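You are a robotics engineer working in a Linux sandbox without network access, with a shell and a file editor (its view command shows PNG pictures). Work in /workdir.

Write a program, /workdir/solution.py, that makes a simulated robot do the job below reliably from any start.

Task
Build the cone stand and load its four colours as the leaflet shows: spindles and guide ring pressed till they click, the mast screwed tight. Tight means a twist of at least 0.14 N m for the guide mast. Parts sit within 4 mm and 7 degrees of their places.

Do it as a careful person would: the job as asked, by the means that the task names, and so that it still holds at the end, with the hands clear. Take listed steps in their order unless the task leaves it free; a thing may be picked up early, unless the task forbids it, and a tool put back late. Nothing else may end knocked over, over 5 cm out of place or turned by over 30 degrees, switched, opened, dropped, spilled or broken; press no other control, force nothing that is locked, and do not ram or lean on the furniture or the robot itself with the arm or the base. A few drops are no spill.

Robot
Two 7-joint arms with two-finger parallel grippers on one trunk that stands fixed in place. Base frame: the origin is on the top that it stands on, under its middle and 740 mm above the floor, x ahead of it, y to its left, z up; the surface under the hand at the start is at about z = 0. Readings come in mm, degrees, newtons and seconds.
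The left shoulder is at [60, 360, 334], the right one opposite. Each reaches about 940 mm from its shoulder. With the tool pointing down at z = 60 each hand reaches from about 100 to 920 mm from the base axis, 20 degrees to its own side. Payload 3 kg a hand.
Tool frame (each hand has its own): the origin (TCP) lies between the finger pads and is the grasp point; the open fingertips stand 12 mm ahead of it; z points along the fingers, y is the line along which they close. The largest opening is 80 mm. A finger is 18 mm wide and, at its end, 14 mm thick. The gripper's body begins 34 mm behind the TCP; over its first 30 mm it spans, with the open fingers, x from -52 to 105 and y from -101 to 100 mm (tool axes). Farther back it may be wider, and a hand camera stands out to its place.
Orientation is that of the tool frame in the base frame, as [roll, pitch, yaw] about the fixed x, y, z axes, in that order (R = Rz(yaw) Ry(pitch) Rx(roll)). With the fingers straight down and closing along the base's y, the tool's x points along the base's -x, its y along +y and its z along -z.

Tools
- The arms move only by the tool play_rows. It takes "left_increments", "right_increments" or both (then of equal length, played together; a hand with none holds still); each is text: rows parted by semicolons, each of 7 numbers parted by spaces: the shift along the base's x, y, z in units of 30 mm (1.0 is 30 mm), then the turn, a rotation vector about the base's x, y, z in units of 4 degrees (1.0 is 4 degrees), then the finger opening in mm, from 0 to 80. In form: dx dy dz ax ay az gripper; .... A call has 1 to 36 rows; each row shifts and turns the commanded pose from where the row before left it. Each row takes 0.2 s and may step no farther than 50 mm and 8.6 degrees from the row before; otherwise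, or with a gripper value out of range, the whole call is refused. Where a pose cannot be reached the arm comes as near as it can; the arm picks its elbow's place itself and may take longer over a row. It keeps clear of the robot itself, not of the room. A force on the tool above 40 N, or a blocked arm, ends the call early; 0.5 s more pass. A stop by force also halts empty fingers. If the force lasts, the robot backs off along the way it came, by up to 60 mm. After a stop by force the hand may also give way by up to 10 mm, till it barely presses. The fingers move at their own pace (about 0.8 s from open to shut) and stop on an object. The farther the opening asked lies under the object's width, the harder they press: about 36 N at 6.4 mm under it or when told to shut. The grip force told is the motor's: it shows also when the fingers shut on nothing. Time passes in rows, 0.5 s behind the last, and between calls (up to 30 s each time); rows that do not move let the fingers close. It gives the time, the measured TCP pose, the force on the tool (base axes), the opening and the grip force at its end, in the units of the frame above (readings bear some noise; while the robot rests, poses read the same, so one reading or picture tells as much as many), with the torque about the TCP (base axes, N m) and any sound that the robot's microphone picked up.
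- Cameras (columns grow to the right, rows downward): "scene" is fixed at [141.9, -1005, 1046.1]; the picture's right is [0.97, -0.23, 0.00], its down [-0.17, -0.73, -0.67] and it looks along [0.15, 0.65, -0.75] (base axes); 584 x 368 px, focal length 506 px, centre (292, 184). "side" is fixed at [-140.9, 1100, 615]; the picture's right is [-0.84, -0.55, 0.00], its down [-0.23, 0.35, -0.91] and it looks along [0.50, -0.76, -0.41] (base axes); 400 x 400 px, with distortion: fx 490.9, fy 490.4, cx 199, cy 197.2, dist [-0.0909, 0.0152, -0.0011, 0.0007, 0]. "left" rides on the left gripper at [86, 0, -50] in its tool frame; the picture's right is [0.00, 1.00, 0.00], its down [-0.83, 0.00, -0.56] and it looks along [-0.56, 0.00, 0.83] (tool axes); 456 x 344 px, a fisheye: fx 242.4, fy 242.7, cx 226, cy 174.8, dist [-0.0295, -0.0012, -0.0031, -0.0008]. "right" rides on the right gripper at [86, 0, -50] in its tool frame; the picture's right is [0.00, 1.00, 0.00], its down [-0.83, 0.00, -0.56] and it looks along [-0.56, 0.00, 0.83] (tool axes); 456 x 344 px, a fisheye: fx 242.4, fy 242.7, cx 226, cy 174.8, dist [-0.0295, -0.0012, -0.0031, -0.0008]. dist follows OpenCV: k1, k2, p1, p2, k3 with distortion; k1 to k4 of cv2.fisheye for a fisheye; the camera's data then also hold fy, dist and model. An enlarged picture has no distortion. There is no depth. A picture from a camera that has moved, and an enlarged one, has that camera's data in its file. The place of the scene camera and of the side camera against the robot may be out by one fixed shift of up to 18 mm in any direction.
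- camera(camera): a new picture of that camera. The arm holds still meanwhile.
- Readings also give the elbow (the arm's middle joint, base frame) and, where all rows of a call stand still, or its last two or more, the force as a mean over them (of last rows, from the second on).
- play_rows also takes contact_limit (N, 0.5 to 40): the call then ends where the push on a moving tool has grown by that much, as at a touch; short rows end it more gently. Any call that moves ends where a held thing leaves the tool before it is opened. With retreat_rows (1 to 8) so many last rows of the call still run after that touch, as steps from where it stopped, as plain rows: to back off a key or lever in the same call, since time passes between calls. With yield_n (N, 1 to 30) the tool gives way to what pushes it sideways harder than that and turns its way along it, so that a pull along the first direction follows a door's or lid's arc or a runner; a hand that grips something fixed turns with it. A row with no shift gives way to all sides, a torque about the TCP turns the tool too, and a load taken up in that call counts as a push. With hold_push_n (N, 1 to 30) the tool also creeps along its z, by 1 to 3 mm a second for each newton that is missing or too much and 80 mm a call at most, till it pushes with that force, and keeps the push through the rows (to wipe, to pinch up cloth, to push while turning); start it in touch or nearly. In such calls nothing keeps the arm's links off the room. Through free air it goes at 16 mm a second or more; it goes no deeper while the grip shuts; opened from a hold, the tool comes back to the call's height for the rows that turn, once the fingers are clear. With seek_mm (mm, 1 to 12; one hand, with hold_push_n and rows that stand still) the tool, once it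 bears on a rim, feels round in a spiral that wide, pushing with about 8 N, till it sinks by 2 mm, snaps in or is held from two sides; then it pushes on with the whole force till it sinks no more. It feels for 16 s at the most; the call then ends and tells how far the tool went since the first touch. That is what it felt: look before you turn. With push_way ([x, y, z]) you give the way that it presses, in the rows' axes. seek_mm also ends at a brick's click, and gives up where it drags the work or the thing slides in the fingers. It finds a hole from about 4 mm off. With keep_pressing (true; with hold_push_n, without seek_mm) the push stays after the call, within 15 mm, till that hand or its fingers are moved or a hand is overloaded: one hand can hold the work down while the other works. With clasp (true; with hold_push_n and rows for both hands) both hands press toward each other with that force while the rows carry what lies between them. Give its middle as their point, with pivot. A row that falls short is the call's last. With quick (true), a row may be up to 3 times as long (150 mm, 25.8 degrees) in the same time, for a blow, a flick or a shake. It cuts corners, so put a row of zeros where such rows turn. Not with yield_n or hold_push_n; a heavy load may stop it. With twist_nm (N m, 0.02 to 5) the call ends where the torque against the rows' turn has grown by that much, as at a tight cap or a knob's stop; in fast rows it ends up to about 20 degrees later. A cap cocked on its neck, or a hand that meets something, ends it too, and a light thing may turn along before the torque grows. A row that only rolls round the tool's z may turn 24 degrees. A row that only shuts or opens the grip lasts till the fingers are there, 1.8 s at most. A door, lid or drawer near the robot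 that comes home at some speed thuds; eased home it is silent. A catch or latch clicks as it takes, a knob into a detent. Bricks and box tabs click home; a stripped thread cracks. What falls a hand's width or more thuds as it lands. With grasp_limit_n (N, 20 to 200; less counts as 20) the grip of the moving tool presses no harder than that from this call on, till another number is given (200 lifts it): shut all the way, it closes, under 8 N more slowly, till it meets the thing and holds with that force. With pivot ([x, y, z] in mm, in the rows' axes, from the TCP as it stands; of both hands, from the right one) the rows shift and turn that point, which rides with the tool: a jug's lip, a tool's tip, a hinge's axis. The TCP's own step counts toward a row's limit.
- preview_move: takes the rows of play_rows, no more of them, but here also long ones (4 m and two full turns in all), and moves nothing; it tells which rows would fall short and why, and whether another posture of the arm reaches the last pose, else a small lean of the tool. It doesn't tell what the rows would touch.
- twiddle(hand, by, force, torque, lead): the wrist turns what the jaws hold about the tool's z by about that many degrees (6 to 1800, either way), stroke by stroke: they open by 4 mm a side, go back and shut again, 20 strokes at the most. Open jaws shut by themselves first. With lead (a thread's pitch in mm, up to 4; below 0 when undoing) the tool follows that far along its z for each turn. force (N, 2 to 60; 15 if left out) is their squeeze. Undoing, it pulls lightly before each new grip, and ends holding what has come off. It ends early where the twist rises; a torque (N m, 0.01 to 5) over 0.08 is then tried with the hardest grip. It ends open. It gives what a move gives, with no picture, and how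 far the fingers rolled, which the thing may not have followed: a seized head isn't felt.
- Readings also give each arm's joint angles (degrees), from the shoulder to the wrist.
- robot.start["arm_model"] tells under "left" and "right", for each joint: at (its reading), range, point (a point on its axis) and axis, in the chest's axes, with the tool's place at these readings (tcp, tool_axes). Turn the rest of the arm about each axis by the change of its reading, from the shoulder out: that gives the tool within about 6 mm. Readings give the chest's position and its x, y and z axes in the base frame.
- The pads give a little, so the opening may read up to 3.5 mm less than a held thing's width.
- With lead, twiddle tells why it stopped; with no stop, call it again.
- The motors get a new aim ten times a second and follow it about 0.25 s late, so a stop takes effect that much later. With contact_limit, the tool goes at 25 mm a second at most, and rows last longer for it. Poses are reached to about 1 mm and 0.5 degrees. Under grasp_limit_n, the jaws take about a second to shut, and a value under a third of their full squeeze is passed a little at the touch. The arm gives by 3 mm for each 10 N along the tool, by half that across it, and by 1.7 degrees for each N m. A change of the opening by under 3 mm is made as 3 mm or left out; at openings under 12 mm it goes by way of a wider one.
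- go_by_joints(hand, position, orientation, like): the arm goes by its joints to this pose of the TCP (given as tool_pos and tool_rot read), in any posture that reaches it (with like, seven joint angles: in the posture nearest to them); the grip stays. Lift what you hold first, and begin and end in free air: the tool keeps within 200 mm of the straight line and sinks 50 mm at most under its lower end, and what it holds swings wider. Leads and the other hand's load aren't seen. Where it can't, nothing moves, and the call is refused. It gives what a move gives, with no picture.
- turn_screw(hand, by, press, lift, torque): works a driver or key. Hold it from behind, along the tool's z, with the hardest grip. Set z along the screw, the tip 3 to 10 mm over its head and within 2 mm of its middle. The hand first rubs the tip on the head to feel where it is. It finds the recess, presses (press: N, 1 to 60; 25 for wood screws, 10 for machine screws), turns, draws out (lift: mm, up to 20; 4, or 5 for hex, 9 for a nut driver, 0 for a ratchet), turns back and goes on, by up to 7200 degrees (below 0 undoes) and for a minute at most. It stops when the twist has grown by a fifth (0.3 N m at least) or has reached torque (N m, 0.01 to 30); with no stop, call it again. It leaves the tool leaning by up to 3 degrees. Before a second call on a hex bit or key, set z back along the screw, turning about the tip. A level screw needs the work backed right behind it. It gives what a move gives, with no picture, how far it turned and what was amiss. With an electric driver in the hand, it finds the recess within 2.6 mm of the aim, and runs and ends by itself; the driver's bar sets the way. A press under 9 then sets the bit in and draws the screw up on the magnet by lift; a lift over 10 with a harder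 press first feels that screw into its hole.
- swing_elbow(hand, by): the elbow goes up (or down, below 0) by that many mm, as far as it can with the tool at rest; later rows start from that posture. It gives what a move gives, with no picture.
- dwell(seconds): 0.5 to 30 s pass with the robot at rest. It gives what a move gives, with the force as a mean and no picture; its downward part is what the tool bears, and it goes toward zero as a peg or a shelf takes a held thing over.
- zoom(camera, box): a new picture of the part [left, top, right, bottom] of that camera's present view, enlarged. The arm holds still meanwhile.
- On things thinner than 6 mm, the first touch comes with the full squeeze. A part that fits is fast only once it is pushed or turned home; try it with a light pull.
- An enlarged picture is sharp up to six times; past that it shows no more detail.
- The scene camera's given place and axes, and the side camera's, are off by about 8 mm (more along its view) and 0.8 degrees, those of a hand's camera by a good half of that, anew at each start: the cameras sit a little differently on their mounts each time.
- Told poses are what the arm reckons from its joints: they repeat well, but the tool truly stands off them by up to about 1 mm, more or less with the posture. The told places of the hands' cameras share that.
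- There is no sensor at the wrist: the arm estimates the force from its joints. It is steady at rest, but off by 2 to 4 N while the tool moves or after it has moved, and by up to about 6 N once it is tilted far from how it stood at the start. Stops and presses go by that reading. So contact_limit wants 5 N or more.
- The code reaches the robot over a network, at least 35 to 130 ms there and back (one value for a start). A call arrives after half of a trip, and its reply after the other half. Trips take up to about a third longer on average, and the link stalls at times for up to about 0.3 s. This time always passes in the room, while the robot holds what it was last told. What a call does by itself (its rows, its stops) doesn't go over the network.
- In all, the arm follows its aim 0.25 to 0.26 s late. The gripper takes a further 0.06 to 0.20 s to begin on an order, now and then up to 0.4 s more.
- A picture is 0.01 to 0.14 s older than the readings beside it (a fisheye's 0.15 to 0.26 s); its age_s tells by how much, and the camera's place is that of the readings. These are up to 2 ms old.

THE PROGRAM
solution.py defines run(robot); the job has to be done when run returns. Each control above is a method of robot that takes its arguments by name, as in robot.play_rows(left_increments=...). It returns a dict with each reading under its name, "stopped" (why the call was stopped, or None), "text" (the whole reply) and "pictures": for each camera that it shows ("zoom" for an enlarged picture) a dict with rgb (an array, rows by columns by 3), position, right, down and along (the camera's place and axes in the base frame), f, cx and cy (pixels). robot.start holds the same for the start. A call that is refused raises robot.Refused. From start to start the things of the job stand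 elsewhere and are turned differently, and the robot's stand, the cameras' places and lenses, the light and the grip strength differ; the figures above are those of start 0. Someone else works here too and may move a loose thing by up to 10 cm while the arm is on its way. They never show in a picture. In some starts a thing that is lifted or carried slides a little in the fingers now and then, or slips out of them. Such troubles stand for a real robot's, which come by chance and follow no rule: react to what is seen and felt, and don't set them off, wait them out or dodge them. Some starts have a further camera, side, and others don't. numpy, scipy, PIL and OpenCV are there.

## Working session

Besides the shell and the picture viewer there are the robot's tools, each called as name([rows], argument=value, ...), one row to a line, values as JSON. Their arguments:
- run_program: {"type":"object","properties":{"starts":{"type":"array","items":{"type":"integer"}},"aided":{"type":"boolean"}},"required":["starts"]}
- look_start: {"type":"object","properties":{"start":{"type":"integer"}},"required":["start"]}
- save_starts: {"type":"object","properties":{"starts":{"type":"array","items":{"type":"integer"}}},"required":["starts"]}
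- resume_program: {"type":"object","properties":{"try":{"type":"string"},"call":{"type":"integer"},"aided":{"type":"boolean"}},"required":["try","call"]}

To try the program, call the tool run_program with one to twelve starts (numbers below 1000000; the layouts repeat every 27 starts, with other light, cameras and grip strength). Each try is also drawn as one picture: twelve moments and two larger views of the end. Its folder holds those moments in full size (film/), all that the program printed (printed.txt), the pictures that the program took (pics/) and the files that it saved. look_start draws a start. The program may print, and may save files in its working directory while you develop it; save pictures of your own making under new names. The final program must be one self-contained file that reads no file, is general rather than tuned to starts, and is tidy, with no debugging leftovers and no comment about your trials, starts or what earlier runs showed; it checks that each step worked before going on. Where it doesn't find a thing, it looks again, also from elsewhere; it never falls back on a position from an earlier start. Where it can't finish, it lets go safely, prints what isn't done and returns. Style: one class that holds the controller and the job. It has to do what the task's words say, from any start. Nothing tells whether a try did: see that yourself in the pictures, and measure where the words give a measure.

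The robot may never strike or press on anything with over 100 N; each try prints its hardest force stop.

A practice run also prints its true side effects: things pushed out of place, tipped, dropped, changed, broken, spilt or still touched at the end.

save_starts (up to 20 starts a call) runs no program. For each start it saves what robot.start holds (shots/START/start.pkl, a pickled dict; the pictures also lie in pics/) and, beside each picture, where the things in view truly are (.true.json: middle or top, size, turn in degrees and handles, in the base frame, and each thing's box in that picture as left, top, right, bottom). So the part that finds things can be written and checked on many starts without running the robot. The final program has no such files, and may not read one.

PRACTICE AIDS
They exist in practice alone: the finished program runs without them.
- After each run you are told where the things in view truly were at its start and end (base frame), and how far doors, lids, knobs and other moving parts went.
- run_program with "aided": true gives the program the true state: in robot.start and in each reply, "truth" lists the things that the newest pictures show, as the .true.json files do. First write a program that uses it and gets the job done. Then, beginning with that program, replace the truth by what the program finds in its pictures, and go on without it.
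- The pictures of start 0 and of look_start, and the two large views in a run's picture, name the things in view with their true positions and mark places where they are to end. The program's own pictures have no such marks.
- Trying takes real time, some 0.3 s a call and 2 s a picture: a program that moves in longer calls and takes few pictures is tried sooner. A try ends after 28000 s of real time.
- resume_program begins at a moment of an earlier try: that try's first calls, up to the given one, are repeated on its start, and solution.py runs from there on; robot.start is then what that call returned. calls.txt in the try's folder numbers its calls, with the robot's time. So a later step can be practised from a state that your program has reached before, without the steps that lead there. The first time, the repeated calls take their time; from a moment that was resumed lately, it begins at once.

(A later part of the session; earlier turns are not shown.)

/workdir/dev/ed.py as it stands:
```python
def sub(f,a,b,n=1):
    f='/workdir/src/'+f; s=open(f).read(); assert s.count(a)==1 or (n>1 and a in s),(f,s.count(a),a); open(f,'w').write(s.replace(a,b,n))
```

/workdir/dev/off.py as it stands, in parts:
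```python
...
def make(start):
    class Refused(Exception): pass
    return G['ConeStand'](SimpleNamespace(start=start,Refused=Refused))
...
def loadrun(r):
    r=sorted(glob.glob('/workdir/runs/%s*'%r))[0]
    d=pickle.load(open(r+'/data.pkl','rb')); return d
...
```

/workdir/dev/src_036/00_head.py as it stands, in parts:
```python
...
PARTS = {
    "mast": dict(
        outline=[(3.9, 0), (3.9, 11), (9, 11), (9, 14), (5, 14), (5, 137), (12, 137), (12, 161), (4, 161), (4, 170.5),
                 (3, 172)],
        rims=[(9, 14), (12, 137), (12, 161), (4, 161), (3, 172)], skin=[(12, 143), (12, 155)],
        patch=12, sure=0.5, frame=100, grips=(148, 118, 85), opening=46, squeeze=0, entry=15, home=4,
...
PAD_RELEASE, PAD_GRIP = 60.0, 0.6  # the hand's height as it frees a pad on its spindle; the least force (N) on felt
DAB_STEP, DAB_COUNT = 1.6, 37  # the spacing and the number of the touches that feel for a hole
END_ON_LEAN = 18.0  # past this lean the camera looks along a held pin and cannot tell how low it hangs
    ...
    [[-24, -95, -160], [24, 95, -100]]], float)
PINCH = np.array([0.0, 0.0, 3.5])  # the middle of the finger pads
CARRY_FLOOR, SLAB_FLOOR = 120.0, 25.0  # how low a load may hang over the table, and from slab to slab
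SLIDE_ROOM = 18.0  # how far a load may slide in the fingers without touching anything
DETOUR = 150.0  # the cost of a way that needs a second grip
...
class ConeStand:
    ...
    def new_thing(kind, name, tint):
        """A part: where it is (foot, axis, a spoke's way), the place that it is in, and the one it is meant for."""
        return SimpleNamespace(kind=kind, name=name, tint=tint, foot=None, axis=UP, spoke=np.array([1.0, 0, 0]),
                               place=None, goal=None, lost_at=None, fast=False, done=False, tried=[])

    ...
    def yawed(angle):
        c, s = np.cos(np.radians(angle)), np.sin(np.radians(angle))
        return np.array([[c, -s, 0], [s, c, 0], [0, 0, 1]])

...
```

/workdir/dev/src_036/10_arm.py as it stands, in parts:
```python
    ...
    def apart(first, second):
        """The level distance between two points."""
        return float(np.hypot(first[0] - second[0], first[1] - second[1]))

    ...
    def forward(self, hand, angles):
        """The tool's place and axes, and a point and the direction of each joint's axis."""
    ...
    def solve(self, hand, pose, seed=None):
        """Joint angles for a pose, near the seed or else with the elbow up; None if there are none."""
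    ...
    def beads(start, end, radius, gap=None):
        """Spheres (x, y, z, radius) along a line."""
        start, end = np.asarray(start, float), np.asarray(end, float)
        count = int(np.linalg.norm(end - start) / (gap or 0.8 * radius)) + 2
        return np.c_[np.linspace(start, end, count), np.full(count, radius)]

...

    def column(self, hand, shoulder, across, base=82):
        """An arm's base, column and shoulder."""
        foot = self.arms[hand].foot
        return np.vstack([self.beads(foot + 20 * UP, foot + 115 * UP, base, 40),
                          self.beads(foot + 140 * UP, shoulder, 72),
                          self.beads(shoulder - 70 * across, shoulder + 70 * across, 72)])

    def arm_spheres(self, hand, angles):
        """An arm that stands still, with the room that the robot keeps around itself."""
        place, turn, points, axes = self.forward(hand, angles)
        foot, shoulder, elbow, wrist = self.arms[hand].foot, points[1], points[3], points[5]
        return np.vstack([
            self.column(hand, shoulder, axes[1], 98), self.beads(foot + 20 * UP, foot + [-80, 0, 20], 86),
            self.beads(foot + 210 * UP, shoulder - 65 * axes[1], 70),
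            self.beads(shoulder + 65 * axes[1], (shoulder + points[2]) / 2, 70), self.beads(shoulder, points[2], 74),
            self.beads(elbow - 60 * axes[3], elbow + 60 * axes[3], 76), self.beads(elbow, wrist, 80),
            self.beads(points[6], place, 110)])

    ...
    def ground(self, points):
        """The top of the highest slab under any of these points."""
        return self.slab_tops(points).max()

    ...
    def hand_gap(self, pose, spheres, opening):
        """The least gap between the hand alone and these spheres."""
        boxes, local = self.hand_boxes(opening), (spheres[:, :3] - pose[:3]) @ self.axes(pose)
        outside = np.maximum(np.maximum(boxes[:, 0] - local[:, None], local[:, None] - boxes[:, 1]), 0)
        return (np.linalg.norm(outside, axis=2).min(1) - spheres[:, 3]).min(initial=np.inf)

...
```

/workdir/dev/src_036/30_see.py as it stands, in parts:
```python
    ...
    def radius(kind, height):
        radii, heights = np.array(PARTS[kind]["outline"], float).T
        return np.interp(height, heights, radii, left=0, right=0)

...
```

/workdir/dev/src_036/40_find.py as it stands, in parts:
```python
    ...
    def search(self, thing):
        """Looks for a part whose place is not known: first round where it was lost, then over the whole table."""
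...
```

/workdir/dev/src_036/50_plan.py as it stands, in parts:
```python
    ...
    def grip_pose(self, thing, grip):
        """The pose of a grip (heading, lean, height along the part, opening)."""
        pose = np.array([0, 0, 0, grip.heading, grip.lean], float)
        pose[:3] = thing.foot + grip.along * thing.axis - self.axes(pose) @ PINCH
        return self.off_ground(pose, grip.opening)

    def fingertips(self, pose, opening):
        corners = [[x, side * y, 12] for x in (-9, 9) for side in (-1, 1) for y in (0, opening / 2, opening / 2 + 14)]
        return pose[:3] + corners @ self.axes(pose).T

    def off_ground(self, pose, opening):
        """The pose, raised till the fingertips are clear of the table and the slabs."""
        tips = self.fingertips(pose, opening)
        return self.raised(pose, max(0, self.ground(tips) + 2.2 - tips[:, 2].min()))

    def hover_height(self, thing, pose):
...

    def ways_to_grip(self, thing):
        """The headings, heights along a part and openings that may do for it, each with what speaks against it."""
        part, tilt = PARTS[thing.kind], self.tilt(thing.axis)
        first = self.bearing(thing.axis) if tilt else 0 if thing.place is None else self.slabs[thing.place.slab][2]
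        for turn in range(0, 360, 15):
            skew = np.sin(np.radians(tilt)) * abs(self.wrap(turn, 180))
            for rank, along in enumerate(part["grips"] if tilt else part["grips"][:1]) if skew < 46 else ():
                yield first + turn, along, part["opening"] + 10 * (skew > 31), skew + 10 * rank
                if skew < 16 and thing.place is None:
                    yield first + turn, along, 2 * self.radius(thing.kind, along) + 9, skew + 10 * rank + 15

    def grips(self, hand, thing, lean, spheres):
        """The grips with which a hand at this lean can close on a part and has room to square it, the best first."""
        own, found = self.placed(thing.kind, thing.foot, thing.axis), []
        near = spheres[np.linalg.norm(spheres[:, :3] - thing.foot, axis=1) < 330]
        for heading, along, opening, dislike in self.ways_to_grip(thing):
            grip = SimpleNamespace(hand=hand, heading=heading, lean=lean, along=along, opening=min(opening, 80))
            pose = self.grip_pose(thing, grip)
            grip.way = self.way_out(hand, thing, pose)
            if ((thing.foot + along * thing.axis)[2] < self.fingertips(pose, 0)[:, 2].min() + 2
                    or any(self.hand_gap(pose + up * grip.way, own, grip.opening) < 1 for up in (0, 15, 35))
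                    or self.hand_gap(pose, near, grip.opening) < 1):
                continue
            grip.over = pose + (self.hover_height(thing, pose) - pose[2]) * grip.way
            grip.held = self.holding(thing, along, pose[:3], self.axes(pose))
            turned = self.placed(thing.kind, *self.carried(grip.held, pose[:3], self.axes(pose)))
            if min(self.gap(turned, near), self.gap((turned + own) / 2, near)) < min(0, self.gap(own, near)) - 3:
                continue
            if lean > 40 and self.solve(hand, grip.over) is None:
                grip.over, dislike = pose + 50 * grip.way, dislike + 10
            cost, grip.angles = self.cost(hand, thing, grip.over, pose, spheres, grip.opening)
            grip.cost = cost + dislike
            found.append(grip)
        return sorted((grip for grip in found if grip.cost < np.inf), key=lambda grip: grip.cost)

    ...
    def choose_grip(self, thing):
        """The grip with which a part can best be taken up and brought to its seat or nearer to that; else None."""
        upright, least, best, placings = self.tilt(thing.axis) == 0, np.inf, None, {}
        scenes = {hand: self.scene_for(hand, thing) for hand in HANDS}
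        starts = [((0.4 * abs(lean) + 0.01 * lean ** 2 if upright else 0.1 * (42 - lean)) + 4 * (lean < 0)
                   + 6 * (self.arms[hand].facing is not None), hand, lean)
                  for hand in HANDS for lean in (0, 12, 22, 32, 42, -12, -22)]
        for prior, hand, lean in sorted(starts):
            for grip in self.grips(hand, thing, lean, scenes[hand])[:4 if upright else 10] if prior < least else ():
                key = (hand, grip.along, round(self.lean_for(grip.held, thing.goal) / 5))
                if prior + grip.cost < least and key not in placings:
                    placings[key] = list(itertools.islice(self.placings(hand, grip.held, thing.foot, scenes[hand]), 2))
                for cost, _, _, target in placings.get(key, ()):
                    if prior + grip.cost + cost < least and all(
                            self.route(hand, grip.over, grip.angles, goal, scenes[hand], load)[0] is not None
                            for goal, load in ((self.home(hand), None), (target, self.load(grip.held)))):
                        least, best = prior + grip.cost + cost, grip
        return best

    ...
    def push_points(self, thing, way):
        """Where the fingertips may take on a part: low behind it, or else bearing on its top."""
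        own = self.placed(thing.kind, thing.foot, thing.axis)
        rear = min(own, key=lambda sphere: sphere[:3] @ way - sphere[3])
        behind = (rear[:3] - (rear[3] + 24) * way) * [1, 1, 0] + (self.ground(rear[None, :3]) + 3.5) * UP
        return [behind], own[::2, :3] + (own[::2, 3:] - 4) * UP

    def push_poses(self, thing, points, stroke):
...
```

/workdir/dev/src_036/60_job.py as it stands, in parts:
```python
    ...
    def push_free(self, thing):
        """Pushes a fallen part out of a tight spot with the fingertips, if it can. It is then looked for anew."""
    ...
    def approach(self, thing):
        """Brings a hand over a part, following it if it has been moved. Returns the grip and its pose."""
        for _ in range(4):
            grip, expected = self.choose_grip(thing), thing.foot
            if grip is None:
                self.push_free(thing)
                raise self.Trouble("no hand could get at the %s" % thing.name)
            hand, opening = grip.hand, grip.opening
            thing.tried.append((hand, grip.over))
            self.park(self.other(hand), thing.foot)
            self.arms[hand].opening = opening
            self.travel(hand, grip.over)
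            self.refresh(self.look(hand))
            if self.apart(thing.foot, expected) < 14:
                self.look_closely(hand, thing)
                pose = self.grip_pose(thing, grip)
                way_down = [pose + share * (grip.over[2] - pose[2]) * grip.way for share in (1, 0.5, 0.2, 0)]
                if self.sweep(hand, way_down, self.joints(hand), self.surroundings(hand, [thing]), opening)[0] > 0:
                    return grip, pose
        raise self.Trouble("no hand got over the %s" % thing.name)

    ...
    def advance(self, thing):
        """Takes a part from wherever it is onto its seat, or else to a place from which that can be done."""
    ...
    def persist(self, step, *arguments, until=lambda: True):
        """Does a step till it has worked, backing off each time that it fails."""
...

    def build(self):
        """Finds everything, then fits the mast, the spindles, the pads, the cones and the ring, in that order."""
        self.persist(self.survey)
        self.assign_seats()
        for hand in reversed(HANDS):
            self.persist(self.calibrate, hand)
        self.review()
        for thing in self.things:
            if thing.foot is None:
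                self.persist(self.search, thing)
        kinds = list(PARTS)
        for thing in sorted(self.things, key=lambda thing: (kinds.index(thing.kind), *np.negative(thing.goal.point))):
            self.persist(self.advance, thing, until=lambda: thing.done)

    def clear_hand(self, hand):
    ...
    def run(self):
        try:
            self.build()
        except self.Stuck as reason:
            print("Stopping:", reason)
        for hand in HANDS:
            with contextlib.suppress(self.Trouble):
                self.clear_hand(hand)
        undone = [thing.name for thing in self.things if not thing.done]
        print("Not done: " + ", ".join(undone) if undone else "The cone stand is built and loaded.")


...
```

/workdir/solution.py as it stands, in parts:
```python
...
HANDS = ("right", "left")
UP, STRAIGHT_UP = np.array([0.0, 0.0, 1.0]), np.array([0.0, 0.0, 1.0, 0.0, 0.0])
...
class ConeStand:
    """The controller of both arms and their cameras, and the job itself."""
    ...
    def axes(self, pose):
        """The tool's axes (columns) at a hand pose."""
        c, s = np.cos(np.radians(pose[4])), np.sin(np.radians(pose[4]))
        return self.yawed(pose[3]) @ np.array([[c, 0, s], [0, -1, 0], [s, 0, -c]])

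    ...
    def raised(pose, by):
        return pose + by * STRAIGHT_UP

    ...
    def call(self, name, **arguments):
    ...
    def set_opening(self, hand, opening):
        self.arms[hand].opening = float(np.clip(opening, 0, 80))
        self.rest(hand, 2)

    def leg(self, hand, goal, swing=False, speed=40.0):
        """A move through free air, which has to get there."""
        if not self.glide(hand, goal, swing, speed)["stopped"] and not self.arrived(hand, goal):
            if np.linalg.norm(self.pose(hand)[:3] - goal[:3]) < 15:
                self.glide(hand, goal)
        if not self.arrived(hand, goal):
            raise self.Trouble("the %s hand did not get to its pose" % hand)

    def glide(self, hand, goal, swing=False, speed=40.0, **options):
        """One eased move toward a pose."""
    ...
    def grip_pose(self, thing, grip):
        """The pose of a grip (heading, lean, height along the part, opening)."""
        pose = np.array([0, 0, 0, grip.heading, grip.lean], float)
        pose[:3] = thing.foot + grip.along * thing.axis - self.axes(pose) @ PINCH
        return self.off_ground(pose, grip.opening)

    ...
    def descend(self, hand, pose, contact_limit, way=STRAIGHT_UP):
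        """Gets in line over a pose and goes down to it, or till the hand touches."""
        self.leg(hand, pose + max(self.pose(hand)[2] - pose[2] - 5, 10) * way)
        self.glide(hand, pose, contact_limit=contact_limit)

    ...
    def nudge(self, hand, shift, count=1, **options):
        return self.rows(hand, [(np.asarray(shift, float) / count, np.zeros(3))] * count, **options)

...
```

```bash
cd /workdir; cat > dev/t44.py <<'E'
from off import *
import re
d=loadrun('039_start135'); c=make(d['start']); base=c.arms['left'].foot
for h,b,lean,phi,ps,t,lj in d['out']:
    m=re.search(r'row (\d+): ([^;]*); short by ([\d.]+)',t)
    if not m: print(h,b,lean,phi,'OK',t[:60]); continue
    k=int(m[1])-3
    if k<0: print(h,b,lean,phi,'early',m[2],m[3]); continue
    r=c.apart(ps[k],base)+float(m[3]); p=ps[k].copy(); p[:3]+=c.yawed(b)[:,0]*float(m[3])
    a=c.solve(h,p)
    if lj is None:
        _,_,pts,ax=c.forward(h,a if a is not None else c.arms[h].at); sp=c.column(h,pts[1],ax[1])
    else: sp=c.arm_spheres('left',lj)
    print(h,b,lean,phi,'r=%.0f'%r,m[2][14:],'model gap %.0f'%c.hand_gap(p,sp,74), 'solve',a is not None)
E
cd dev; python t44.py
```

```text
left -85 32 0 r=160 meet the robot's body model gap 8 solve False
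left -85 32 25 r=158 meet the robot's body model gap 6 solve False
left -85 32 -25 r=159 meet the robot's body model gap 7 solve False
left -85 32 45 r=145 meet the robot's body model gap 9 solve False
left -85 32 -45 r=155 meet the robot's body model gap 18 solve False
left -85 42 0 r=142 meet the robot's body model gap 8 solve True
left -85 42 25 r=143 meet the robot's body model gap 7 solve True
left -85 42 -25 early the arm would meet the robot's body 69.0
left -85 42 45 r=137 meet the robot's body model gap 9 solve True
left -85 42 -45 early the arm would meet the robot's body 33.0
left -85 50 0 r=128 meet the robot's body model gap 10 solve True
left -85 50 25 r=131 meet the robot's body model gap 9 solve True
left -85 50 -25 early the arm would meet the robot's body 7.0
left -85 50 45 r=134 meet the robot's body model gap 9 solve True
left -85 50 -45 early the arm would meet the robot's body 46.0
left -55 32 0 r=161 meet the robot's body model gap 9 solve False
left -55 32 25 r=160 meet the robot's body model gap 8 solve False
left -55 32 -25 r=160 meet the robot's body model gap 8 solve False
left -55 32 45 r=148 meet the robot's body model gap 11 solve False
left -55 32 -45 r=152 meet the robot's body model gap 15 solve False
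left -55 42 0 r=143 meet the robot's body model gap 9 solve True
left -55 42 25 r=145 meet the robot's body model gap 9 solve True
left -55 42 -25 r=145 meet the robot's body model gap 9 solve True
left -55 42 45 r=139 meet the robot's body model gap 11 solve True
left -55 42 -45 r=139 meet the robot's body model gap 11 solve True
left -55 50 0 r=129 meet the robot's body model gap 11 solve True
left -55 50 25 r=132 meet the robot's body model gap 10 solve True
left -55 50 -25 r=132 meet the robot's body model gap 10 solve True
left -55 50 45 r=133 meet the robot's body model gap 8 solve True
left -55 50 -45 r=133 meet the robot's body model gap 8 solve True
left -15 32 0 r=160 meet the robot's body model gap 8 solve False
left -15 32 25 r=159 meet the robot's body model gap 7 solve False
left -15 32 -25 r=159 meet the robot's body model gap 7 solve False
left -15 32 45 r=148 meet the robot's body model gap 11 solve False
left -15 32 -45 r=152 meet the robot's body model gap 15 solve False
left -15 42 0 r=142 meet the robot's body model gap 8 solve True
left -15 42 25 r=144 meet the robot's body model gap 8 solve True
left -15 42 -25 r=144 meet the robot's body model gap 8 solve True
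left -15 42 45 r=138 meet the robot's body model gap 10 solve True
left -15 42 -45 r=137 meet the robot's body model gap 9 solve True
left -15 50 0 r=128 meet the robot's body model gap 10 solve True
left -15 50 25 r=131 meet the robot's body model gap 9 solve True
left -15 50 -25 r=131 meet the robot's body model gap 9 solve True
left -15 50 45 r=130 meet the robot's body model gap 5 solve True
left -15 50 -45 r=134 meet the robot's body model gap 9 solve True
left 20 32 0 r=156 meet the robot's body model gap 4 solve False
left 20 32 25 r=156 meet the robot's body model gap 4 solve False
left 20 32 -25 r=154 meet the robot's body model gap 2 solve False
left 20 32 45 r=145 meet the robot's body model gap 9 solve False
left 20 32 -45 r=141 meet the robot's body model gap 5 solve False
left 20 42 0 r=139 meet the robot's body model gap 5 solve True
left 20 42 25 r=140 meet the robot's body model gap 4 solve True
left 20 42 -25 r=140 meet the robot's body model gap 4 solve True
left 20 42 45 r=135 meet the robot's body model gap 7 solve True
left 20 42 -45 r=134 meet the robot's body model gap 6 solve True
left 20 50 0 r=125 meet the robot's body model gap 7 solve True
left 20 50 25 r=127 meet the robot's body model gap 5 solve True
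left 20 50 -25 r=127 meet the robot's body model gap 5 solve True
left 20 50 45 r=126 meet the robot's body model gap 1 solve True
left 20 50 -45 r=132 meet the robot's body model gap 7 solve True
left 60 32 0 r=151 meet the robot's body model gap -1 solve False
left 60 32 25 r=150 meet the robot's body model gap -2 solve False
left 60 32 -25 r=149 meet the robot's body model gap -3 solve False
left 60 32 45 r=139 meet the robot's body model gap 3 solve False
left 60 32 -45 r=135 meet the robot's body model gap -0 solve False
left 60 42 0 r=133 meet the robot's body model gap -1 solve True
left 60 42 25 r=134 meet the robot's body model gap -2 solve True
left 60 42 -25 r=134 meet the robot's body model gap -2 solve True
left 60 42 45 r=129 meet the robot's body model gap 1 solve True
left 60 42 -45 r=129 meet the robot's body model gap 1 solve True
left 60 50 0 r=119 meet the robot's body model gap 1 solve True
left 60 50 25 r=121 meet the robot's body model gap -1 solve True
left 60 50 -25 r=121 meet the robot's body model gap -1 solve True
left 60 50 45 r=120 meet the robot's body model gap -4 solve True
left 60 50 -45 r=126 meet the robot's body model gap 1 solve True
right -100 -22 0 early the arm would meet the robot's body 102.0
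right -100 -22 25 early the arm would meet the robot's body 98.0
right -100 -22 -25 early the arm would meet the robot's body 67.0
right -100 -12 0 early the arm would meet the robot's body 107.0
right -100 -12 25 early the arm would meet the robot's body 103.0
right -100 -12 -25 early the arm would meet the robot's body 106.0
right -100 0 0 early the arm would meet the robot's body 61.0
right -100 0 25 early the arm would meet the robot's body 60.0
right -100 0 -25 early the arm would meet the robot's body 61.0
right -100 32 0 early the arm would meet the robot's body 19.0
right -100 32 25 early joint 1, 7 at its end (1 is at the shoulder) 105.0
right -100 32 -25 early the arm would meet the robot's body 54.0
right -100 42 0 early the arm would meet the robot's body 43.0
right -100 42 25 early joint 1, 2 at its end (1 is at the shoulder) 49.0
right -100 42 -25 early the arm would meet the robot's body 73.0
right -100 50 0 early joint 6 at its end (1 is at the shoulder) 69.0
right -100 50 25 early the arm would meet the robot's body 55.0
right -100 50 -25 early the arm would meet the robot's body 82.0
right -75 -22 0 r=136 meet the robot's body model gap 6 solve True
right -75 -22 25 r=140 meet the robot's body model gap 5 solve True
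right -75 -22 -25 r=140 meet the robot's body model gap 5 solve True
right -75 -12 0 r=146 meet the robot's body model gap 7 solve True
right -75 -12 25 r=149 meet the robot's body model gap 6 solve True
right -75 -12 -25 r=149 meet the robot's body model gap 6 solve True
right -75 0 0 r=157 meet the robot's body model gap 7 solve True
right -75 0 25 r=158 meet the robot's body model gap 5 solve True
right -75 0 -25 r=159 meet the robot's body model gap 6 solve True
right -45 -22 0 r=136 meet the robot's body model gap 6 solve True
right -45 -22 25 r=140 meet the robot's body model gap 5 solve True
right -45 -22 -25 r=140 meet the robot's body model gap 5 solve True
right -45 -12 0 r=146 meet the robot's body model gap 7 solve True
right -45 -12 25 r=149 meet the robot's body model gap 6 solve True
right -45 -12 -25 r=149 meet the robot's body model gap 6 solve True
right -45 0 0 r=157 meet the robot's body model gap 7 solve True
right -45 0 25 r=158 meet the robot's body model gap 5 solve True
right -45 0 -25 r=158 meet the robot's body model gap 5 solve True
right -45 32 0 r=160 meet the robot's body model gap -8 solve True
right -45 32 25 r=159 meet the robot's body model gap -9 solve True
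right -45 32 -25 r=159 meet the robot's body model gap -9 solve False
right -45 42 0 r=142 meet the robot's body model gap -8 solve True
right -45 42 25 r=144 meet the robot's body model gap -8 solve True
right -45 42 -25 r=144 meet the robot's body model gap -8 solve False
right -45 50 0 r=128 meet the robot's body model gap -6 solve True
right -45 50 25 r=131 meet the robot's body model gap -7 solve True
right -45 50 -25 r=131 meet the robot's body model gap -7 solve False
right -15 -22 0 r=135 meet the robot's body model gap 5 solve True
right -15 -22 25 r=139 meet the robot's body model gap 4 solve True
right -15 -22 -25 r=139 meet the robot's body model gap 4 solve True
right -15 -12 0 r=146 meet the robot's body model gap 7 solve True
right -15 -12 25 r=148 meet the robot's body model gap 5 solve True
right -15 -12 -25 r=148 meet the robot's body model gap 5 solve True
right -15 0 0 r=156 meet the robot's body model gap 6 solve True
right -15 0 25 r=158 meet the robot's body model gap 5 solve True
right -15 0 -25 r=157 meet the robot's body model gap 4 solve True
right -15 32 0 r=160 meet the robot's body model gap -8 solve True
right -15 32 25 r=159 meet the robot's body model gap -9 solve True
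right -15 32 -25 r=158 meet the robot's body model gap -10 solve True
right -15 42 0 r=142 meet the robot's body model gap -8 solve True
right -15 42 25 r=143 meet the robot's body model gap -9 solve True
right -15 42 -25 r=143 meet the robot's body model gap -9 solve True
right -15 50 0 r=128 meet the robot's body model gap -6 solve True
right -15 50 25 early the arm is stretched 38.0
right -15 50 -25 r=131 meet the robot's body model gap -7 solve True
```

```bash
cd /workdir; cat > dev/exp_pad2.py <<'E'


def run(robot):
    c = ConeStand(robot)
    np.set_printoptions(precision=1, suppress=True)
    h = 'left'
    for k in HANDS:
        x, y = c.pose(k)[:2]; c.leg(k, np.array([min(x, 440), y, 360, 180, 0]))
    pad = [x for x in c.things if x.kind == 'pad'][0]
    pad.foot = np.array([298., 392, 0])
    def rd(r): return '%.1f/%.1f%s' % (r[h + '_width'], r[h + '_grasp_force'], '!' if r['stopped'] else '')
    def where():
        r = c.call('camera', camera=h)
        t = min([t for t in r['truth'] if 'felt pad' in t['name']], key=lambda t: np.linalg.norm(t['centre'] - pad.foot))
        return np.array(t['centre']), t['tilt']
    c.leg(h, np.array([330, 392, 200, 180, 30.]))
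    sign = 1
    for short, sq in [(0, 52.5), (8, 52.5), (12, 52.5), (12, 50), (16, 52.5), (16, 50), (16, 47), (20, 50), (20, 47), (20, 43), (14, 50), (14, 50)]:
        g = c.grip_pose(pad, SimpleNamespace(heading=180, lean=50, along=4.5, opening=74)); g[0] += short
        c.arms[h].opening = 74
        c.leg(h, c.raised(g, 60)); c.leg(h, g, speed=12)
        s = '%d %s: ' % (short, sq)
        c.set_opening(h, sq); s += rd(c.call('dwell', seconds=0.7))
        s += ' up ' + rd(c.glide(h, g + [27, 0, 45, 0, 0], speed=12)); s += ' ' + rd(c.glide(h, g + [80, 0, 140, 0, 0], speed=30))
        c.call('dwell', seconds=1); p, tilt = where(); s += ' held %s %s' % (p - pad.foot - [80, 0, 140], tilt)
        c.glide(h, c.raised(g, 30)); c.glide(h, c.raised(g, 1), speed=20)
        c.set_opening(h, 74)
        c.leg(h, c.raised(g, 100)); p, tilt = where()
        s += ' %s' % (p - pad.foot)
        pad.foot = p * [1, 1, 0]
        print(s)
    for lean, out, deep in [(50, 18, 3), (50, 18, 5), (50, 18, 1.5), (36, 18, 3), (0, 0, 3)]:
        pose = np.array([0, 0, 0, 180, lean], float)
        pose[:3] = pad.foot + [out, 0, 9 - deep] - c.axes(pose) @ [-9 * np.sign(lean), 0, 12]
        c.arms[h].opening = 4.0
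        c.leg(h, c.raised(pose, 60)); c.descend(h, pose, 6)
        z = c.pose(h)[2] - pose[2]; f0 = c.state[h + '_contact_force']
        c.nudge(h, -np.clip(z - 1, 0, 2.5) * UP); f1 = c.state[h + '_contact_force']
        r = c.glide(h, c.pose(h) + [30 * sign, 0, 0, 0, 0], contact_limit=15); f2 = c.state[h + '_contact_force']
        c.glide(h, c.raised(c.pose(h), 110), speed=15.); c.set_opening(h, 74); p, tilt = where()
        print(lean, out, deep, 'z %.1f' % z, f0, f1, f2, r['stopped'], p - pad.foot); pad.foot = p * [1, 1, 0]; sign = -sign
E
cat src/*.py dev/exp_pad2.py > solution.py
```

```text
(no output)
```

run_program(starts=[135], aided=true)

```text
start 135: the program crashed; ended at 272 s after 192 calls; force stops 0; side effects: none; picture: runs/040_start135/film.png
truly, at the start (base frame, mm): cone stand base middle [363.0, 11.0, 8.0], turned -85.0 degrees; felt pad middle [164.0, 253.0, 5.0], turned -68.0 degrees; red embroidery cone middle [445.0, -142.0, 50.0], turned -72.0 degrees; felt pad middle [298.0, 392.0, 5.0], turned -55.0 degrees; yellow embroidery cone middle [241.0, -270.0, 50.0], turned -78.0 degrees; felt pad middle [371.0, 291.0, 5.0], turned -83.0 degrees; green embroidery cone middle [464.0, -266.0, 50.0], turned -76.0 degrees; felt pad middle [487.0, 374.0, 5.0], turned -116.0 degrees; blue embroidery cone middle [330.0, -158.0, 50.0], turned -102.0 degrees; cone spindle middle [259.0, 206.0, 52.0], turned -98.0 degrees; cone spindle middle [309.0, 199.0, 52.0], turned -98.0 degrees; cone spindle middle [358.0, 192.0, 52.0], turned -98.0 degrees; cone spindle middle [408.0, 185.0, 52.0], turned -98.0 degrees; guide mast middle [457.0, 178.0, 95.0], turned -98.0 degrees; guide ring middle [271.0, -436.0, 13.0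], turned -107.0 degrees; cone stand leaflet middle [636.0, -90.0, 133.0], turned -96.0 degrees
truly, at the end (base frame, mm): cone stand base middle [363.0, 11.0, 8.0], turned -85.0 degrees; felt pad middle [164.0, 253.0, 5.0], turned -68.0 degrees; red embroidery cone middle [445.0, -142.0, 50.0], turned -72.0 degrees; felt pad middle [256.0, 319.0, 5.0], turned -92.0 degrees; yellow embroidery cone middle [241.0, -270.0, 50.0], turned -78.0 degrees; felt pad middle [371.0, 291.0, 5.0], turned -83.0 degrees; green embroidery cone middle [464.0, -266.0, 50.0], turned -76.0 degrees; felt pad middle [487.0, 374.0, 5.0], turned -116.0 degrees; blue embroidery cone middle [330.0, -158.0, 50.0], turned -102.0 degrees; cone spindle middle [259.0, 206.0, 52.0], turned -98.0 degrees; cone spindle middle [309.0, 199.0, 52.0], turned -98.0 degrees; cone spindle middle [358.0, 192.0, 52.0], turned -98.0 degrees; cone spindle middle [408.0, 185.0, 52.0], turned -98.0 degrees; guide mast middle [457.0, 178.0, 95.0], turned -98.0 degrees; guide ring middle [271.0, -436.0, 13.0], turned -107.0 degrees; spindle block middle [358.0, 192.0, 10.0], turned -98.0 degrees
0 52.5: 52.4/1.5 up 52.4/1.7 52.4/1.1 held [  -7. -101. -135.] 0 [-1.  0.  5.]
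8 52.5: 52.7/0.9 up 52.7/1.2 52.7/1.0 held [  -6. -101. -135.] 0 [-4.  1.  5.]
12 52.5: 50.9/1.5 up 50.9/1.4 50.9/1.4 held [  -2. -102. -135.] 0 [-2.  0.  5.]
12 50: 50.4/1.9 up 50.4/1.5 50.4/2.1 held [   0. -102. -135.] 0 [0. 0. 5.]
16 52.5: 52.4/0.0 up 52.4/0.0 52.4/0.0 held [ -82.    0. -135.] 0 [-2.  0.  5.]
16 50: 50.4/0.1 up 50.4/0.1 50.4/0.2 held [ -88.    0. -135.] 0 [-8.  0.  5.]
16 47: 47.4/0.1 up 47.4/0.1 47.4/0.1 held [ -89.    0. -135.] 0 [-9.  0.  5.]
20 50: 50.4/0.0 up 50.4/0.0 50.4/0.0 held [ -80.    0. -135.] 0 [0. 0. 5.]
20 47: 47.4/0.1 up 47.4/0.2 47.4/0.1 held [ -87.    2. -135.] 0 [  9. -78.   5.]
20 43: 43.5/0.1 up 43.5/0.2 43.5/0.1 held [ -88.    3. -135.] 0 [-8.  3.  5.]
14 50: 50.4/0.0 up 50.4/0.0 50.4/0.0 held [ -84.    0. -135.] 0 [-4.  0.  5.]
14 50: 50.4/0.2 up 50.4/0.1 50.4/0.1 held [ -81.    0. -135.] 0 [-1.  1.  5.]
50 18 3 z 2.2 [0.2, 0.5, 7.0] [0.1, 0.7, 8.5] [0.4, -1.3, 5.8] None [1. 0. 5.]
50 18 5 z 4.4 [-0.2, -0.3, 6.4] [-0.3, -0.3, 10.3] [1.5, 0.0, 7.2] None [-9. -1.  5.]
50 18 1.5 z 1.4 [0.2, -1.0, 6.3] [0.1, -1.0, 6.2] [-1.1, -0.6, 2.9] None [0. 0. 5.]
36 18 3 z 2.2 [0.1, 0.3, 7.7] [-0.6, 0.4, 8.9] [0.7, 0.1, 9.9] stopped in row 2 (left hand): the force on the tool changed by as much as was asked; the commanded pose now lies on the row's line, as far along as the tool got [-4.  1.  5.]
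Traceback (most recent call last):
  File "solution.py", line 2055, in run
    c.leg(h, c.raised(pose, 60)); c.descend(h, pose, 6)
    ~~~~~^^^^^^^^^^^^^^^^^^^^^^^
  File "solution.py", line 491, in leg
    raise self.Trouble("the %s hand did not get to its pose" % hand)
<run_path>.ConeStand.Trouble: the left hand did not get to its pose
```

```bash
cd /workdir; python - <<'E'
import glob,re,numpy as np
for f in sorted(glob.glob('runs/0*/log.txt')):
    if re.search(r'runs/0(28|32|34|35)',f): continue
    L=open(f).read().split('\n'); last=None
    for l in L:
        m=re.search(r'GRIP (felt pad|\w+ cone|guide ring) \[([^\]]*)\]',l)
        if m and 'NO GRIP' not in l:
            p=np.array(m[2].split(),float)
            if last and last[0]==m[1] and 25<np.linalg.norm(p[:2]-last[1][:2])<125 and not last[2]:
                r=lambda p:min(np.hypot(p[0]-60,p[1]-360),np.hypot(p[0]-60,p[1]+360))
                print(f[5:-8],m[1],last[1][:2],p[:2],'moved %.0f r %.0f->%.0f'%(np.linalg.norm(p[:2]-last[1][:2]),r(last[1]),r(p)))
            last=[m[1],p,False]
        if last and ('  to ' in l): last[2]=True
E
```

```text
019_start2 felt pad [438.6 302.4] [377.1 266.7] moved 71 r 383->331
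019_start2 felt pad [377.1 266.7] [305.5 319.9] moved 89 r 331->249
019_start3 felt pad [313.8 412.9] [416.2 422.7] moved 103 r 259->362
019_start4 felt pad [377.6 412.5] [296.5 378.4] moved 88 r 322->237
021_start1 felt pad [296.4 282.3] [276.4 355.9] moved 76 r 249->216
021_start10 felt pad [276.1 310.3] [263.8 417.8] moved 108 r 222->212
021_start10 felt pad [262.  421.7] [324.9 425.5] moved 63 r 211->273
021_start10 felt pad [434.5 294.9] [468.  384.5] moved 96 r 380->409
021_start4 felt pad [377.7 412.9] [296.4 378. ] moved 88 r 322->237
021_start5 felt pad [231.1 305.4] [278.6 407.5] moved 113 r 180->224
021_start5 felt pad [494.5 395.9] [491.9 299.1] moved 97 r 436->436
021_start7 felt pad [222.6 307. ] [309.  306.3] moved 86 r 171->255
021_start7 felt pad [469.4 303.2] [499.2 398.9] moved 100 r 413->441
021_start7 green cone [ 409.2 -280. ] [ 430.6 -263.8] moved 27 r 358->383
021_start8 felt pad [173.  220.7] [270.5 289.5] moved 119 r 179->222
023_start15 felt pad [298.6 333. ] [241.  384.9] moved 78 r 240->183
023_start17 felt pad [209.6 244.7] [121.8 196.7] moved 100 r 189->175
023_start20 felt pad [397.3 300.8] [437.3 294. ] moved 41 r 342->383
023_start23 blue cone [ 280.1 -143.2] [ 213.3 -161.3] moved 69 r 309->251
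027_start41 felt pad [477.4 417.7] [552.6 425.3] moved 76 r 421->497
027_start45 green cone [ 350.6 -223. ] [ 319.7 -181. ] moved 52 r 321->315
027_start53 felt pad [281.8 417.9] [223.7 481.9] moved 86 r 229->204
029_start63 felt pad [292.8 304.5] [343.1 279.4] moved 56 r 239->294
029_start80 felt pad [185.5 296.3] [194.6 242.6] moved 54 r 141->179
030_start100 felt pad [379.4 401.4] [374.  497.8] moved 97 r 322->343
030_start104 felt pad [497.6 325.5] [540.1 235.9] moved 99 r 439->496
030_start108 yellow cone [ 240.7 -269.3] [ 174.5 -266. ] moved 66 r 202->148
030_start109 red cone [ 412.6 -183.8] [ 360.3 -187. ] moved 52 r 394->347
030_start110 felt pad [438.  301.4] [392.8 267.3] moved 57 r 383->345
031_start114 felt pad [288.8 399.6] [254.5 438.8] moved 52 r 232->210
031_start115 felt pad [304.9 313.2] [369.9 311. ] moved 65 r 249->314
031_start115 red cone [ 480.6 -222.4] [ 445.  -189.5] moved 48 r 443->421
031_start116 felt pad [171.1 228.5] [140. 152.] moved 83 r 172->223
031_start118 yellow cone [ 240.1 -271.7] [ 243.3 -245.6] moved 26 r 201->216
031_start119 felt pad [159.8 251.3] [203.8 275. ] moved 50 r 148->167
031_start58 felt pad [439.3 298.3] [501.9 227.7] moved 94 r 384->461
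037_start135 felt pad [164.9 251.8] [ 92.5 235.9] moved 74 r 151->128
```

```bash
cd /workdir; python - <<'E'
import sys; sys.path.insert(0,'dev')
from ed import sub
sub('10_arm.py','''    def column(self, hand, shoulder, across, base=82):
        """An arm's base, column and shoulder."""
        foot = self.arms[hand].foot
        return np.vstack([self.beads(foot + 20 * UP, foot + 115 * UP, base, 40),
                          self.beads(foot + 140 * UP, shoulder, 72),
''','''    def column(self, hand, shoulder, across):
        """An arm's base, with the room that the robot keeps around it, its column and its shoulder."""
        foot = self.arms[hand].foot
        return np.vstack([self.beads(foot + 20 * UP, foot + 60 * UP, 104, 40), [*(foot + 115 * UP), 92],
                          self.beads(foot + 140 * UP, shoulder, 72),
''')
sub('10_arm.py','self.column(hand, shoulder, axes[1], 98)','self.column(hand, shoulder, axes[1])')
E
cd dev; python t44.py | grep -v early | awk '{printf "%s %s %s %s %s gap %s | ", $1,$2,$3,$4,$5,$(NF-2); if (NR%5==0) print ""}'
```

```text
left -85 32 0 r=160 gap -2 | left -85 32 25 r=158 gap -4 | left -85 32 -25 r=159 gap -3 | left -85 32 45 r=145 gap -1 | left -85 32 -45 r=155 gap 6 | 
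left -85 42 0 r=142 gap -2 | left -85 42 25 r=143 gap -3 | left -85 42 45 r=137 gap -10 | left -85 50 0 r=128 gap 0 | left -85 50 25 r=131 gap -1 | 
left -85 50 45 r=134 gap -13 | left -55 32 0 r=161 gap -1 | left -55 32 25 r=160 gap -2 | left -55 32 -25 r=160 gap -2 | left -55 32 45 r=148 gap 1 | 
left -55 32 -45 r=152 gap 4 | left -55 42 0 r=143 gap -1 | left -55 42 25 r=145 gap -1 | left -55 42 -25 r=145 gap -1 | left -55 42 45 r=139 gap -8 | 
left -55 42 -45 r=139 gap -8 | left -55 50 0 r=129 gap 1 | left -55 50 25 r=132 gap -0 | left -55 50 -25 r=132 gap -0 | left -55 50 45 r=133 gap -14 | 
left -55 50 -45 r=133 gap -14 | left -15 32 0 r=160 gap -2 | left -15 32 25 r=159 gap -3 | left -15 32 -25 r=159 gap -3 | left -15 32 45 r=148 gap 1 | 
left -15 32 -45 r=152 gap 4 | left -15 42 0 r=142 gap -2 | left -15 42 25 r=144 gap -2 | left -15 42 -25 r=144 gap -2 | left -15 42 45 r=138 gap -9 | 
left -15 42 -45 r=137 gap -10 | left -15 50 0 r=128 gap 0 | left -15 50 25 r=131 gap -1 | left -15 50 -25 r=131 gap -1 | left -15 50 45 r=130 gap -17 | 
left -15 50 -45 r=134 gap -13 | left 20 32 0 r=156 gap -6 | left 20 32 25 r=156 gap -6 | left 20 32 -25 r=154 gap -8 | left 20 32 45 r=145 gap -1 | 
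left 20 32 -45 r=141 gap -5 | left 20 42 0 r=139 gap -5 | left 20 42 25 r=140 gap -6 | left 20 42 -25 r=140 gap -6 | left 20 42 45 r=135 gap -12 | 
left 20 42 -45 r=134 gap -13 | left 20 50 0 r=125 gap -3 | left 20 50 25 r=127 gap -5 | left 20 50 -25 r=127 gap -5 | left 20 50 45 r=126 gap -21 | 
left 20 50 -45 r=132 gap -15 | left 60 32 0 r=151 gap -11 | left 60 32 25 r=150 gap -12 | left 60 32 -25 r=149 gap -13 | left 60 32 45 r=139 gap -7 | 
left 60 32 -45 r=135 gap -11 | left 60 42 0 r=133 gap -11 | left 60 42 25 r=134 gap -12 | left 60 42 -25 r=134 gap -12 | left 60 42 45 r=129 gap -17 | 
left 60 42 -45 r=129 gap -17 | left 60 50 0 r=119 gap -9 | left 60 50 25 r=121 gap -11 | left 60 50 -25 r=121 gap -11 | left 60 50 45 r=120 gap -26 | 
left 60 50 -45 r=126 gap -21 | right -75 -22 0 r=136 gap 1 | right -75 -22 25 r=140 gap -0 | right -75 -22 -25 r=140 gap -0 | right -75 -12 0 r=146 gap 0 | 
right -75 -12 25 r=149 gap -1 | right -75 -12 -25 r=149 gap -1 | right -75 0 0 r=157 gap 1 | right -75 0 25 r=158 gap -1 | right -75 0 -25 r=159 gap -0 | 
right -45 -22 0 r=136 gap 1 | right -45 -22 25 r=140 gap -0 | right -45 -22 -25 r=140 gap -0 | right -45 -12 0 r=146 gap 0 | right -45 -12 25 r=149 gap -1 | 
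right -45 -12 -25 r=149 gap -1 | right -45 0 0 r=157 gap 1 | right -45 0 25 r=158 gap -1 | right -45 0 -25 r=158 gap -1 | right -45 32 0 r=160 gap -2 | 
right -45 32 25 r=159 gap -3 | right -45 32 -25 r=159 gap -3 | right -45 42 0 r=142 gap -2 | right -45 42 25 r=144 gap -2 | right -45 42 -25 r=144 gap -2 | 
right -45 50 0 r=128 gap 0 | right -45 50 25 r=131 gap -1 | right -45 50 -25 r=131 gap -1 | right -15 -22 0 r=135 gap -0 | right -15 -22 25 r=139 gap -1 | 
right -15 -22 -25 r=139 gap -1 | right -15 -12 0 r=146 gap 0 | right -15 -12 25 r=148 gap -2 | right -15 -12 -25 r=148 gap -2 | right -15 0 0 r=156 gap -0 | 
right -15 0 25 r=158 gap -1 | right -15 0 -25 r=157 gap -2 | right -15 32 0 r=160 gap -2 | right -15 32 25 r=159 gap -3 | right -15 32 -25 r=158 gap -4 | 
right -15 42 0 r=142 gap -2 | right -15 42 25 r=143 gap -3 | right -15 42 -25 r=143 gap -3 | right -15 50 0 r=128 gap 0 | right -15 50 -25 r=131 gap -1 | 
```

```bash
cd /workdir; python - <<'E'
import sys; sys.path.insert(0,'dev')
from ed import sub
sub('50_plan.py','''        """The pose of a grip (heading, lean, height along the part, opening)."""
        pose = np.array([0, 0, 0, grip.heading, grip.lean], float)
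        pose[:3] = thing.foot + grip.along * thing.axis - self.axes(pose) @ PINCH
''','''        """The pose of a grip (heading, lean, height along the part, how far short of its axis, opening)."""
        pose = np.array([*(self.yawed(grip.heading) @ [-grip.short, 0, 0]), grip.heading, grip.lean])
        pose[:3] += thing.foot + grip.along * thing.axis - self.axes(pose) @ PINCH
''')
sub('50_plan.py','''        """The pose, raised till the fingertips are clear of the table and the slabs."""
        tips = self.fingertips(pose, opening)
        return self.raised(pose, max(0, self.ground(tips) + 2.2 - tips[:, 2].min()))
''','''        """The pose, raised till the fingertips are clear of the table and the slabs, and the heel of the table."""
        tips, heel = self.fingertips(pose, opening), pose[:3] + self.axes(pose) @ HEEL
        return self.raised(pose, max(0, self.ground(tips) + 2.2 - tips[:, 2].min(), 3.5 - heel[2]))
''')
sub('00_head.py','''PINCH = np.array([0.0, 0.0, 3.5])  # the middle of the finger pads
''','''PINCH = np.array([0.0, 0.0, 3.5])  # the middle of the finger pads
HEEL = np.array([-52.0, 0.0, -42.0])  # the hand's lowest point when it leans far
''')
sub('50_plan.py','''    def ways_to_grip(self, thing):
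        """The headings, heights along a part and openings that may do for it, each with what speaks against it."""
''','''    def ways_to_grip(self, thing, lean):
        """The grips (heading, along, short, opening) that may do for a part, each with what speaks against it."""
''')
sub('50_plan.py','''                yield first + turn, along, part["opening"] + 10 * (skew > 31), skew + 10 * rank
                if skew < 16 and thing.place is None:
                    yield first + turn, along, 2 * self.radius(thing.kind, along) + 9, skew + 10 * rank + 15
''','''                yield first + turn, along, 0, part["opening"] + 10 * (skew > 31), skew + 10 * rank
                if skew < 16 and thing.place is None:
                    yield first + turn, along, 0, 2 * self.radius(thing.kind, along) + 9, skew + 10 * rank + 15
                if thing.kind == "pad" and lean > 40:
                    yield first + turn, along, PAD_SHORT, part["opening"], skew + 15
''')
sub('50_plan.py','''        for heading, along, opening, dislike in self.ways_to_grip(thing):
            grip = SimpleNamespace(hand=hand, heading=heading, lean=lean, along=along, opening=min(opening, 80))
''','''        for heading, along, short, opening, dislike in self.ways_to_grip(thing, lean):
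            grip = SimpleNamespace(hand=hand, heading=heading, lean=lean, along=along, short=short,
                                   opening=min(opening, 80))
''')
sub('50_plan.py','''for lean in (0, 12, 22, 32, 42, -12, -22)]''','''for lean in (0, 12, 22, 32, 42, -12, -22) + (50,) * upright]''')
sub('00_head.py','''DAB_STEP, DAB_COUNT''','''PAD_SHORT = 8.0  # how far short of its middle a pad may be pinched
DAB_STEP, DAB_COUNT''')
sub('50_plan.py','''        """Where the fingertips may take on a part: low behind it, or else bearing on its top."""''','''        """Where the fingertips may take on a part: low behind it, or else, unless it is flat, bearing on its top."""''')
sub('50_plan.py','''        return [behind], own[::2, :3] + (own[::2, 3:] - 4) * UP
''','''        return [behind], own[::2, :3] + (own[::2, 3:] - 4) * UP if PARTS[thing.kind]["lying"] else []
''')
sub('00_head.py','''lost_at=None, fast=False, done=False, tried=[])''','''lost_at=None, hemmed_in=False, fast=False, done=False, tried=[])''')
sub('60_job.py','''            if grip is None:
                self.push_free(thing)
                raise''','''            if grip is None:
                if thing.hemmed_in:
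                    self.push_free(thing)
                thing.hemmed_in = True
                raise''')
sub('60_job.py','''        kinds = list(PARTS)
        for thing in sorted(self.things, key=lambda thing: (kinds.index(thing.kind), *np.negative(thing.goal.point))):
            self.persist(self.advance, thing, until=lambda: thing.done)
''','''        for count in range(len(self.things), 0, -1):
            self.persist(lambda: self.advance(self.undone()[0]), until=lambda: len(self.undone()) < count)
''')
sub('60_job.py','''    def build(self):
''','''    def undone(self):
        """The parts still to be fitted, in turn. Within a kind: one under way, far seats, those that were hemmed in."""
        return sorted((thing for thing in self.things if not thing.done), key=lambda thing: (
            list(PARTS).index(thing.kind), thing.foot is not None, thing.hemmed_in,
            *np.negative(thing.goal.point if thing.goal else ())))

    def build(self):
''')
sub('60_job.py','''        undone = [thing.name for thing in self.things if not thing.done]
''','''        undone = [thing.name for thing in self.undone()]
''')
E
awk 'length>120' src/*.py; grep -n "grip_pose\|ways_to_grip" src/*.py; cat dev/t40.py dev/t38.py | head -70
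```

```text
src/50_plan.py:3:    def grip_pose(self, thing, grip):
src/50_plan.py:136:    def ways_to_grip(self, thing, lean):
src/50_plan.py:153:        for heading, along, short, opening, dislike in self.ways_to_grip(thing, lean):
src/50_plan.py:156:            pose = self.grip_pose(thing, grip)
src/60_job.py:71:                pose = self.grip_pose(thing, grip)
from t5 import *
kind=sys.argv[1]; n=0; ok=0
for s,i,f,ax in pickle.load(open('/tmp/cases_%s.pkl'%kind,'rb'))[:int(sys.argv[2])]:
    c=setup(s); th=c.things[i]
    for t in c.things[:i]: c.put(t,t.goal)
    th.place=None; th.foot,th.axis=f,ax; c.arms['left'].facing=0.
    t0=time.time(); r=c.choose_push(th); n+=1; ok+=r is not None
    print(s,i,c.middle(kind,f,ax),round(c.bearing(ax)),r and '%s %s %s %.0f %.0f'%(r[2][:2],r[0],'top' if r[1][2]-12>c.middle(kind,f,ax)[2]-1 else 'behind',c.wrap(r[1][3]-c.bearing(r[2])),r[1][4]),'%.0fs'%(time.time()-t0),flush=True)
print(ok,'of',n)
"""collects lying cases that have no grip"""
from t5 import *
import copy
kind=sys.argv[1]; rng=np.random.default_rng(int(sys.argv[2])); cases=[]; N=int(sys.argv[3])
for k in range(N):
    s=int(rng.integers(27)); c=setup(s)
    if c is None: continue
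    idx=[i for i,t in enumerate(c.things) if t.kind==kind]; i=int(rng.choice(idx)); th=c.things[i]
    if th.foot is None: continue
    a=th.foot.copy(); b=c.at(th.goal,0)
    for t in c.things[:i]: c.put(t,t.goal)
    th.place=None; th.foot=None
    P=G["PARTS"][kind]; hgt,tl=P["lying"] or (0.,0.); half=P["outline"][-1][1]/2
    sp=np.vstack([c.standing(),c.slab_spheres()])
    for _ in range(200):
        m=a+(b-a)*rng.random()+rng.normal(0,45,3); be=rng.random()*360; ax=c.yawed(be)@[np.sin(np.radians(tl)),0,np.cos(np.radians(tl))]
        f=m-half*ax; f[2]=hgt
        ends=np.array([f,f+2*half*ax]); g=[c.ground(e[None]) for e in ends]
        if g[0]==g[1]>=15: f[2]+=g[0]
        if c.gap(c.placed(kind,f,ax),sp)>-1.5: break
    if tl and rng.random()<0.5:   # rolls till it meets something
        u=c.yawed(be+90*rng.choice([-1,1]))[:,0]
        for _ in range(60):
            if c.gap(c.placed(kind,f+u,ax),sp)<-1.5 or c.ground((f+u+half*ax)[None])!=c.ground((f+half*ax)[None]): break
            f=f+u
    ax=ax if tl else UP
    th.foot,th.axis=f,ax; c.arms['left'].facing=0.
    sc={h:c.surroundings(h,[th],c.parked_angles(c.other(h),th.foot)) for h in G['HANDS']}
    ok=any(c.grips(h,th,ln,sc[h]) for ln in (0,42,22,12,32,-12,-22) for h in G['HANDS'])
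    if not ok: cases.append((s,i,f,ax)); print(s,i,f+half*ax,round(be),flush=True)
print(len(cases),'of',N); pickle.dump(cases,open('/tmp/cases_%s.pkl'%kind,'wb'))
```

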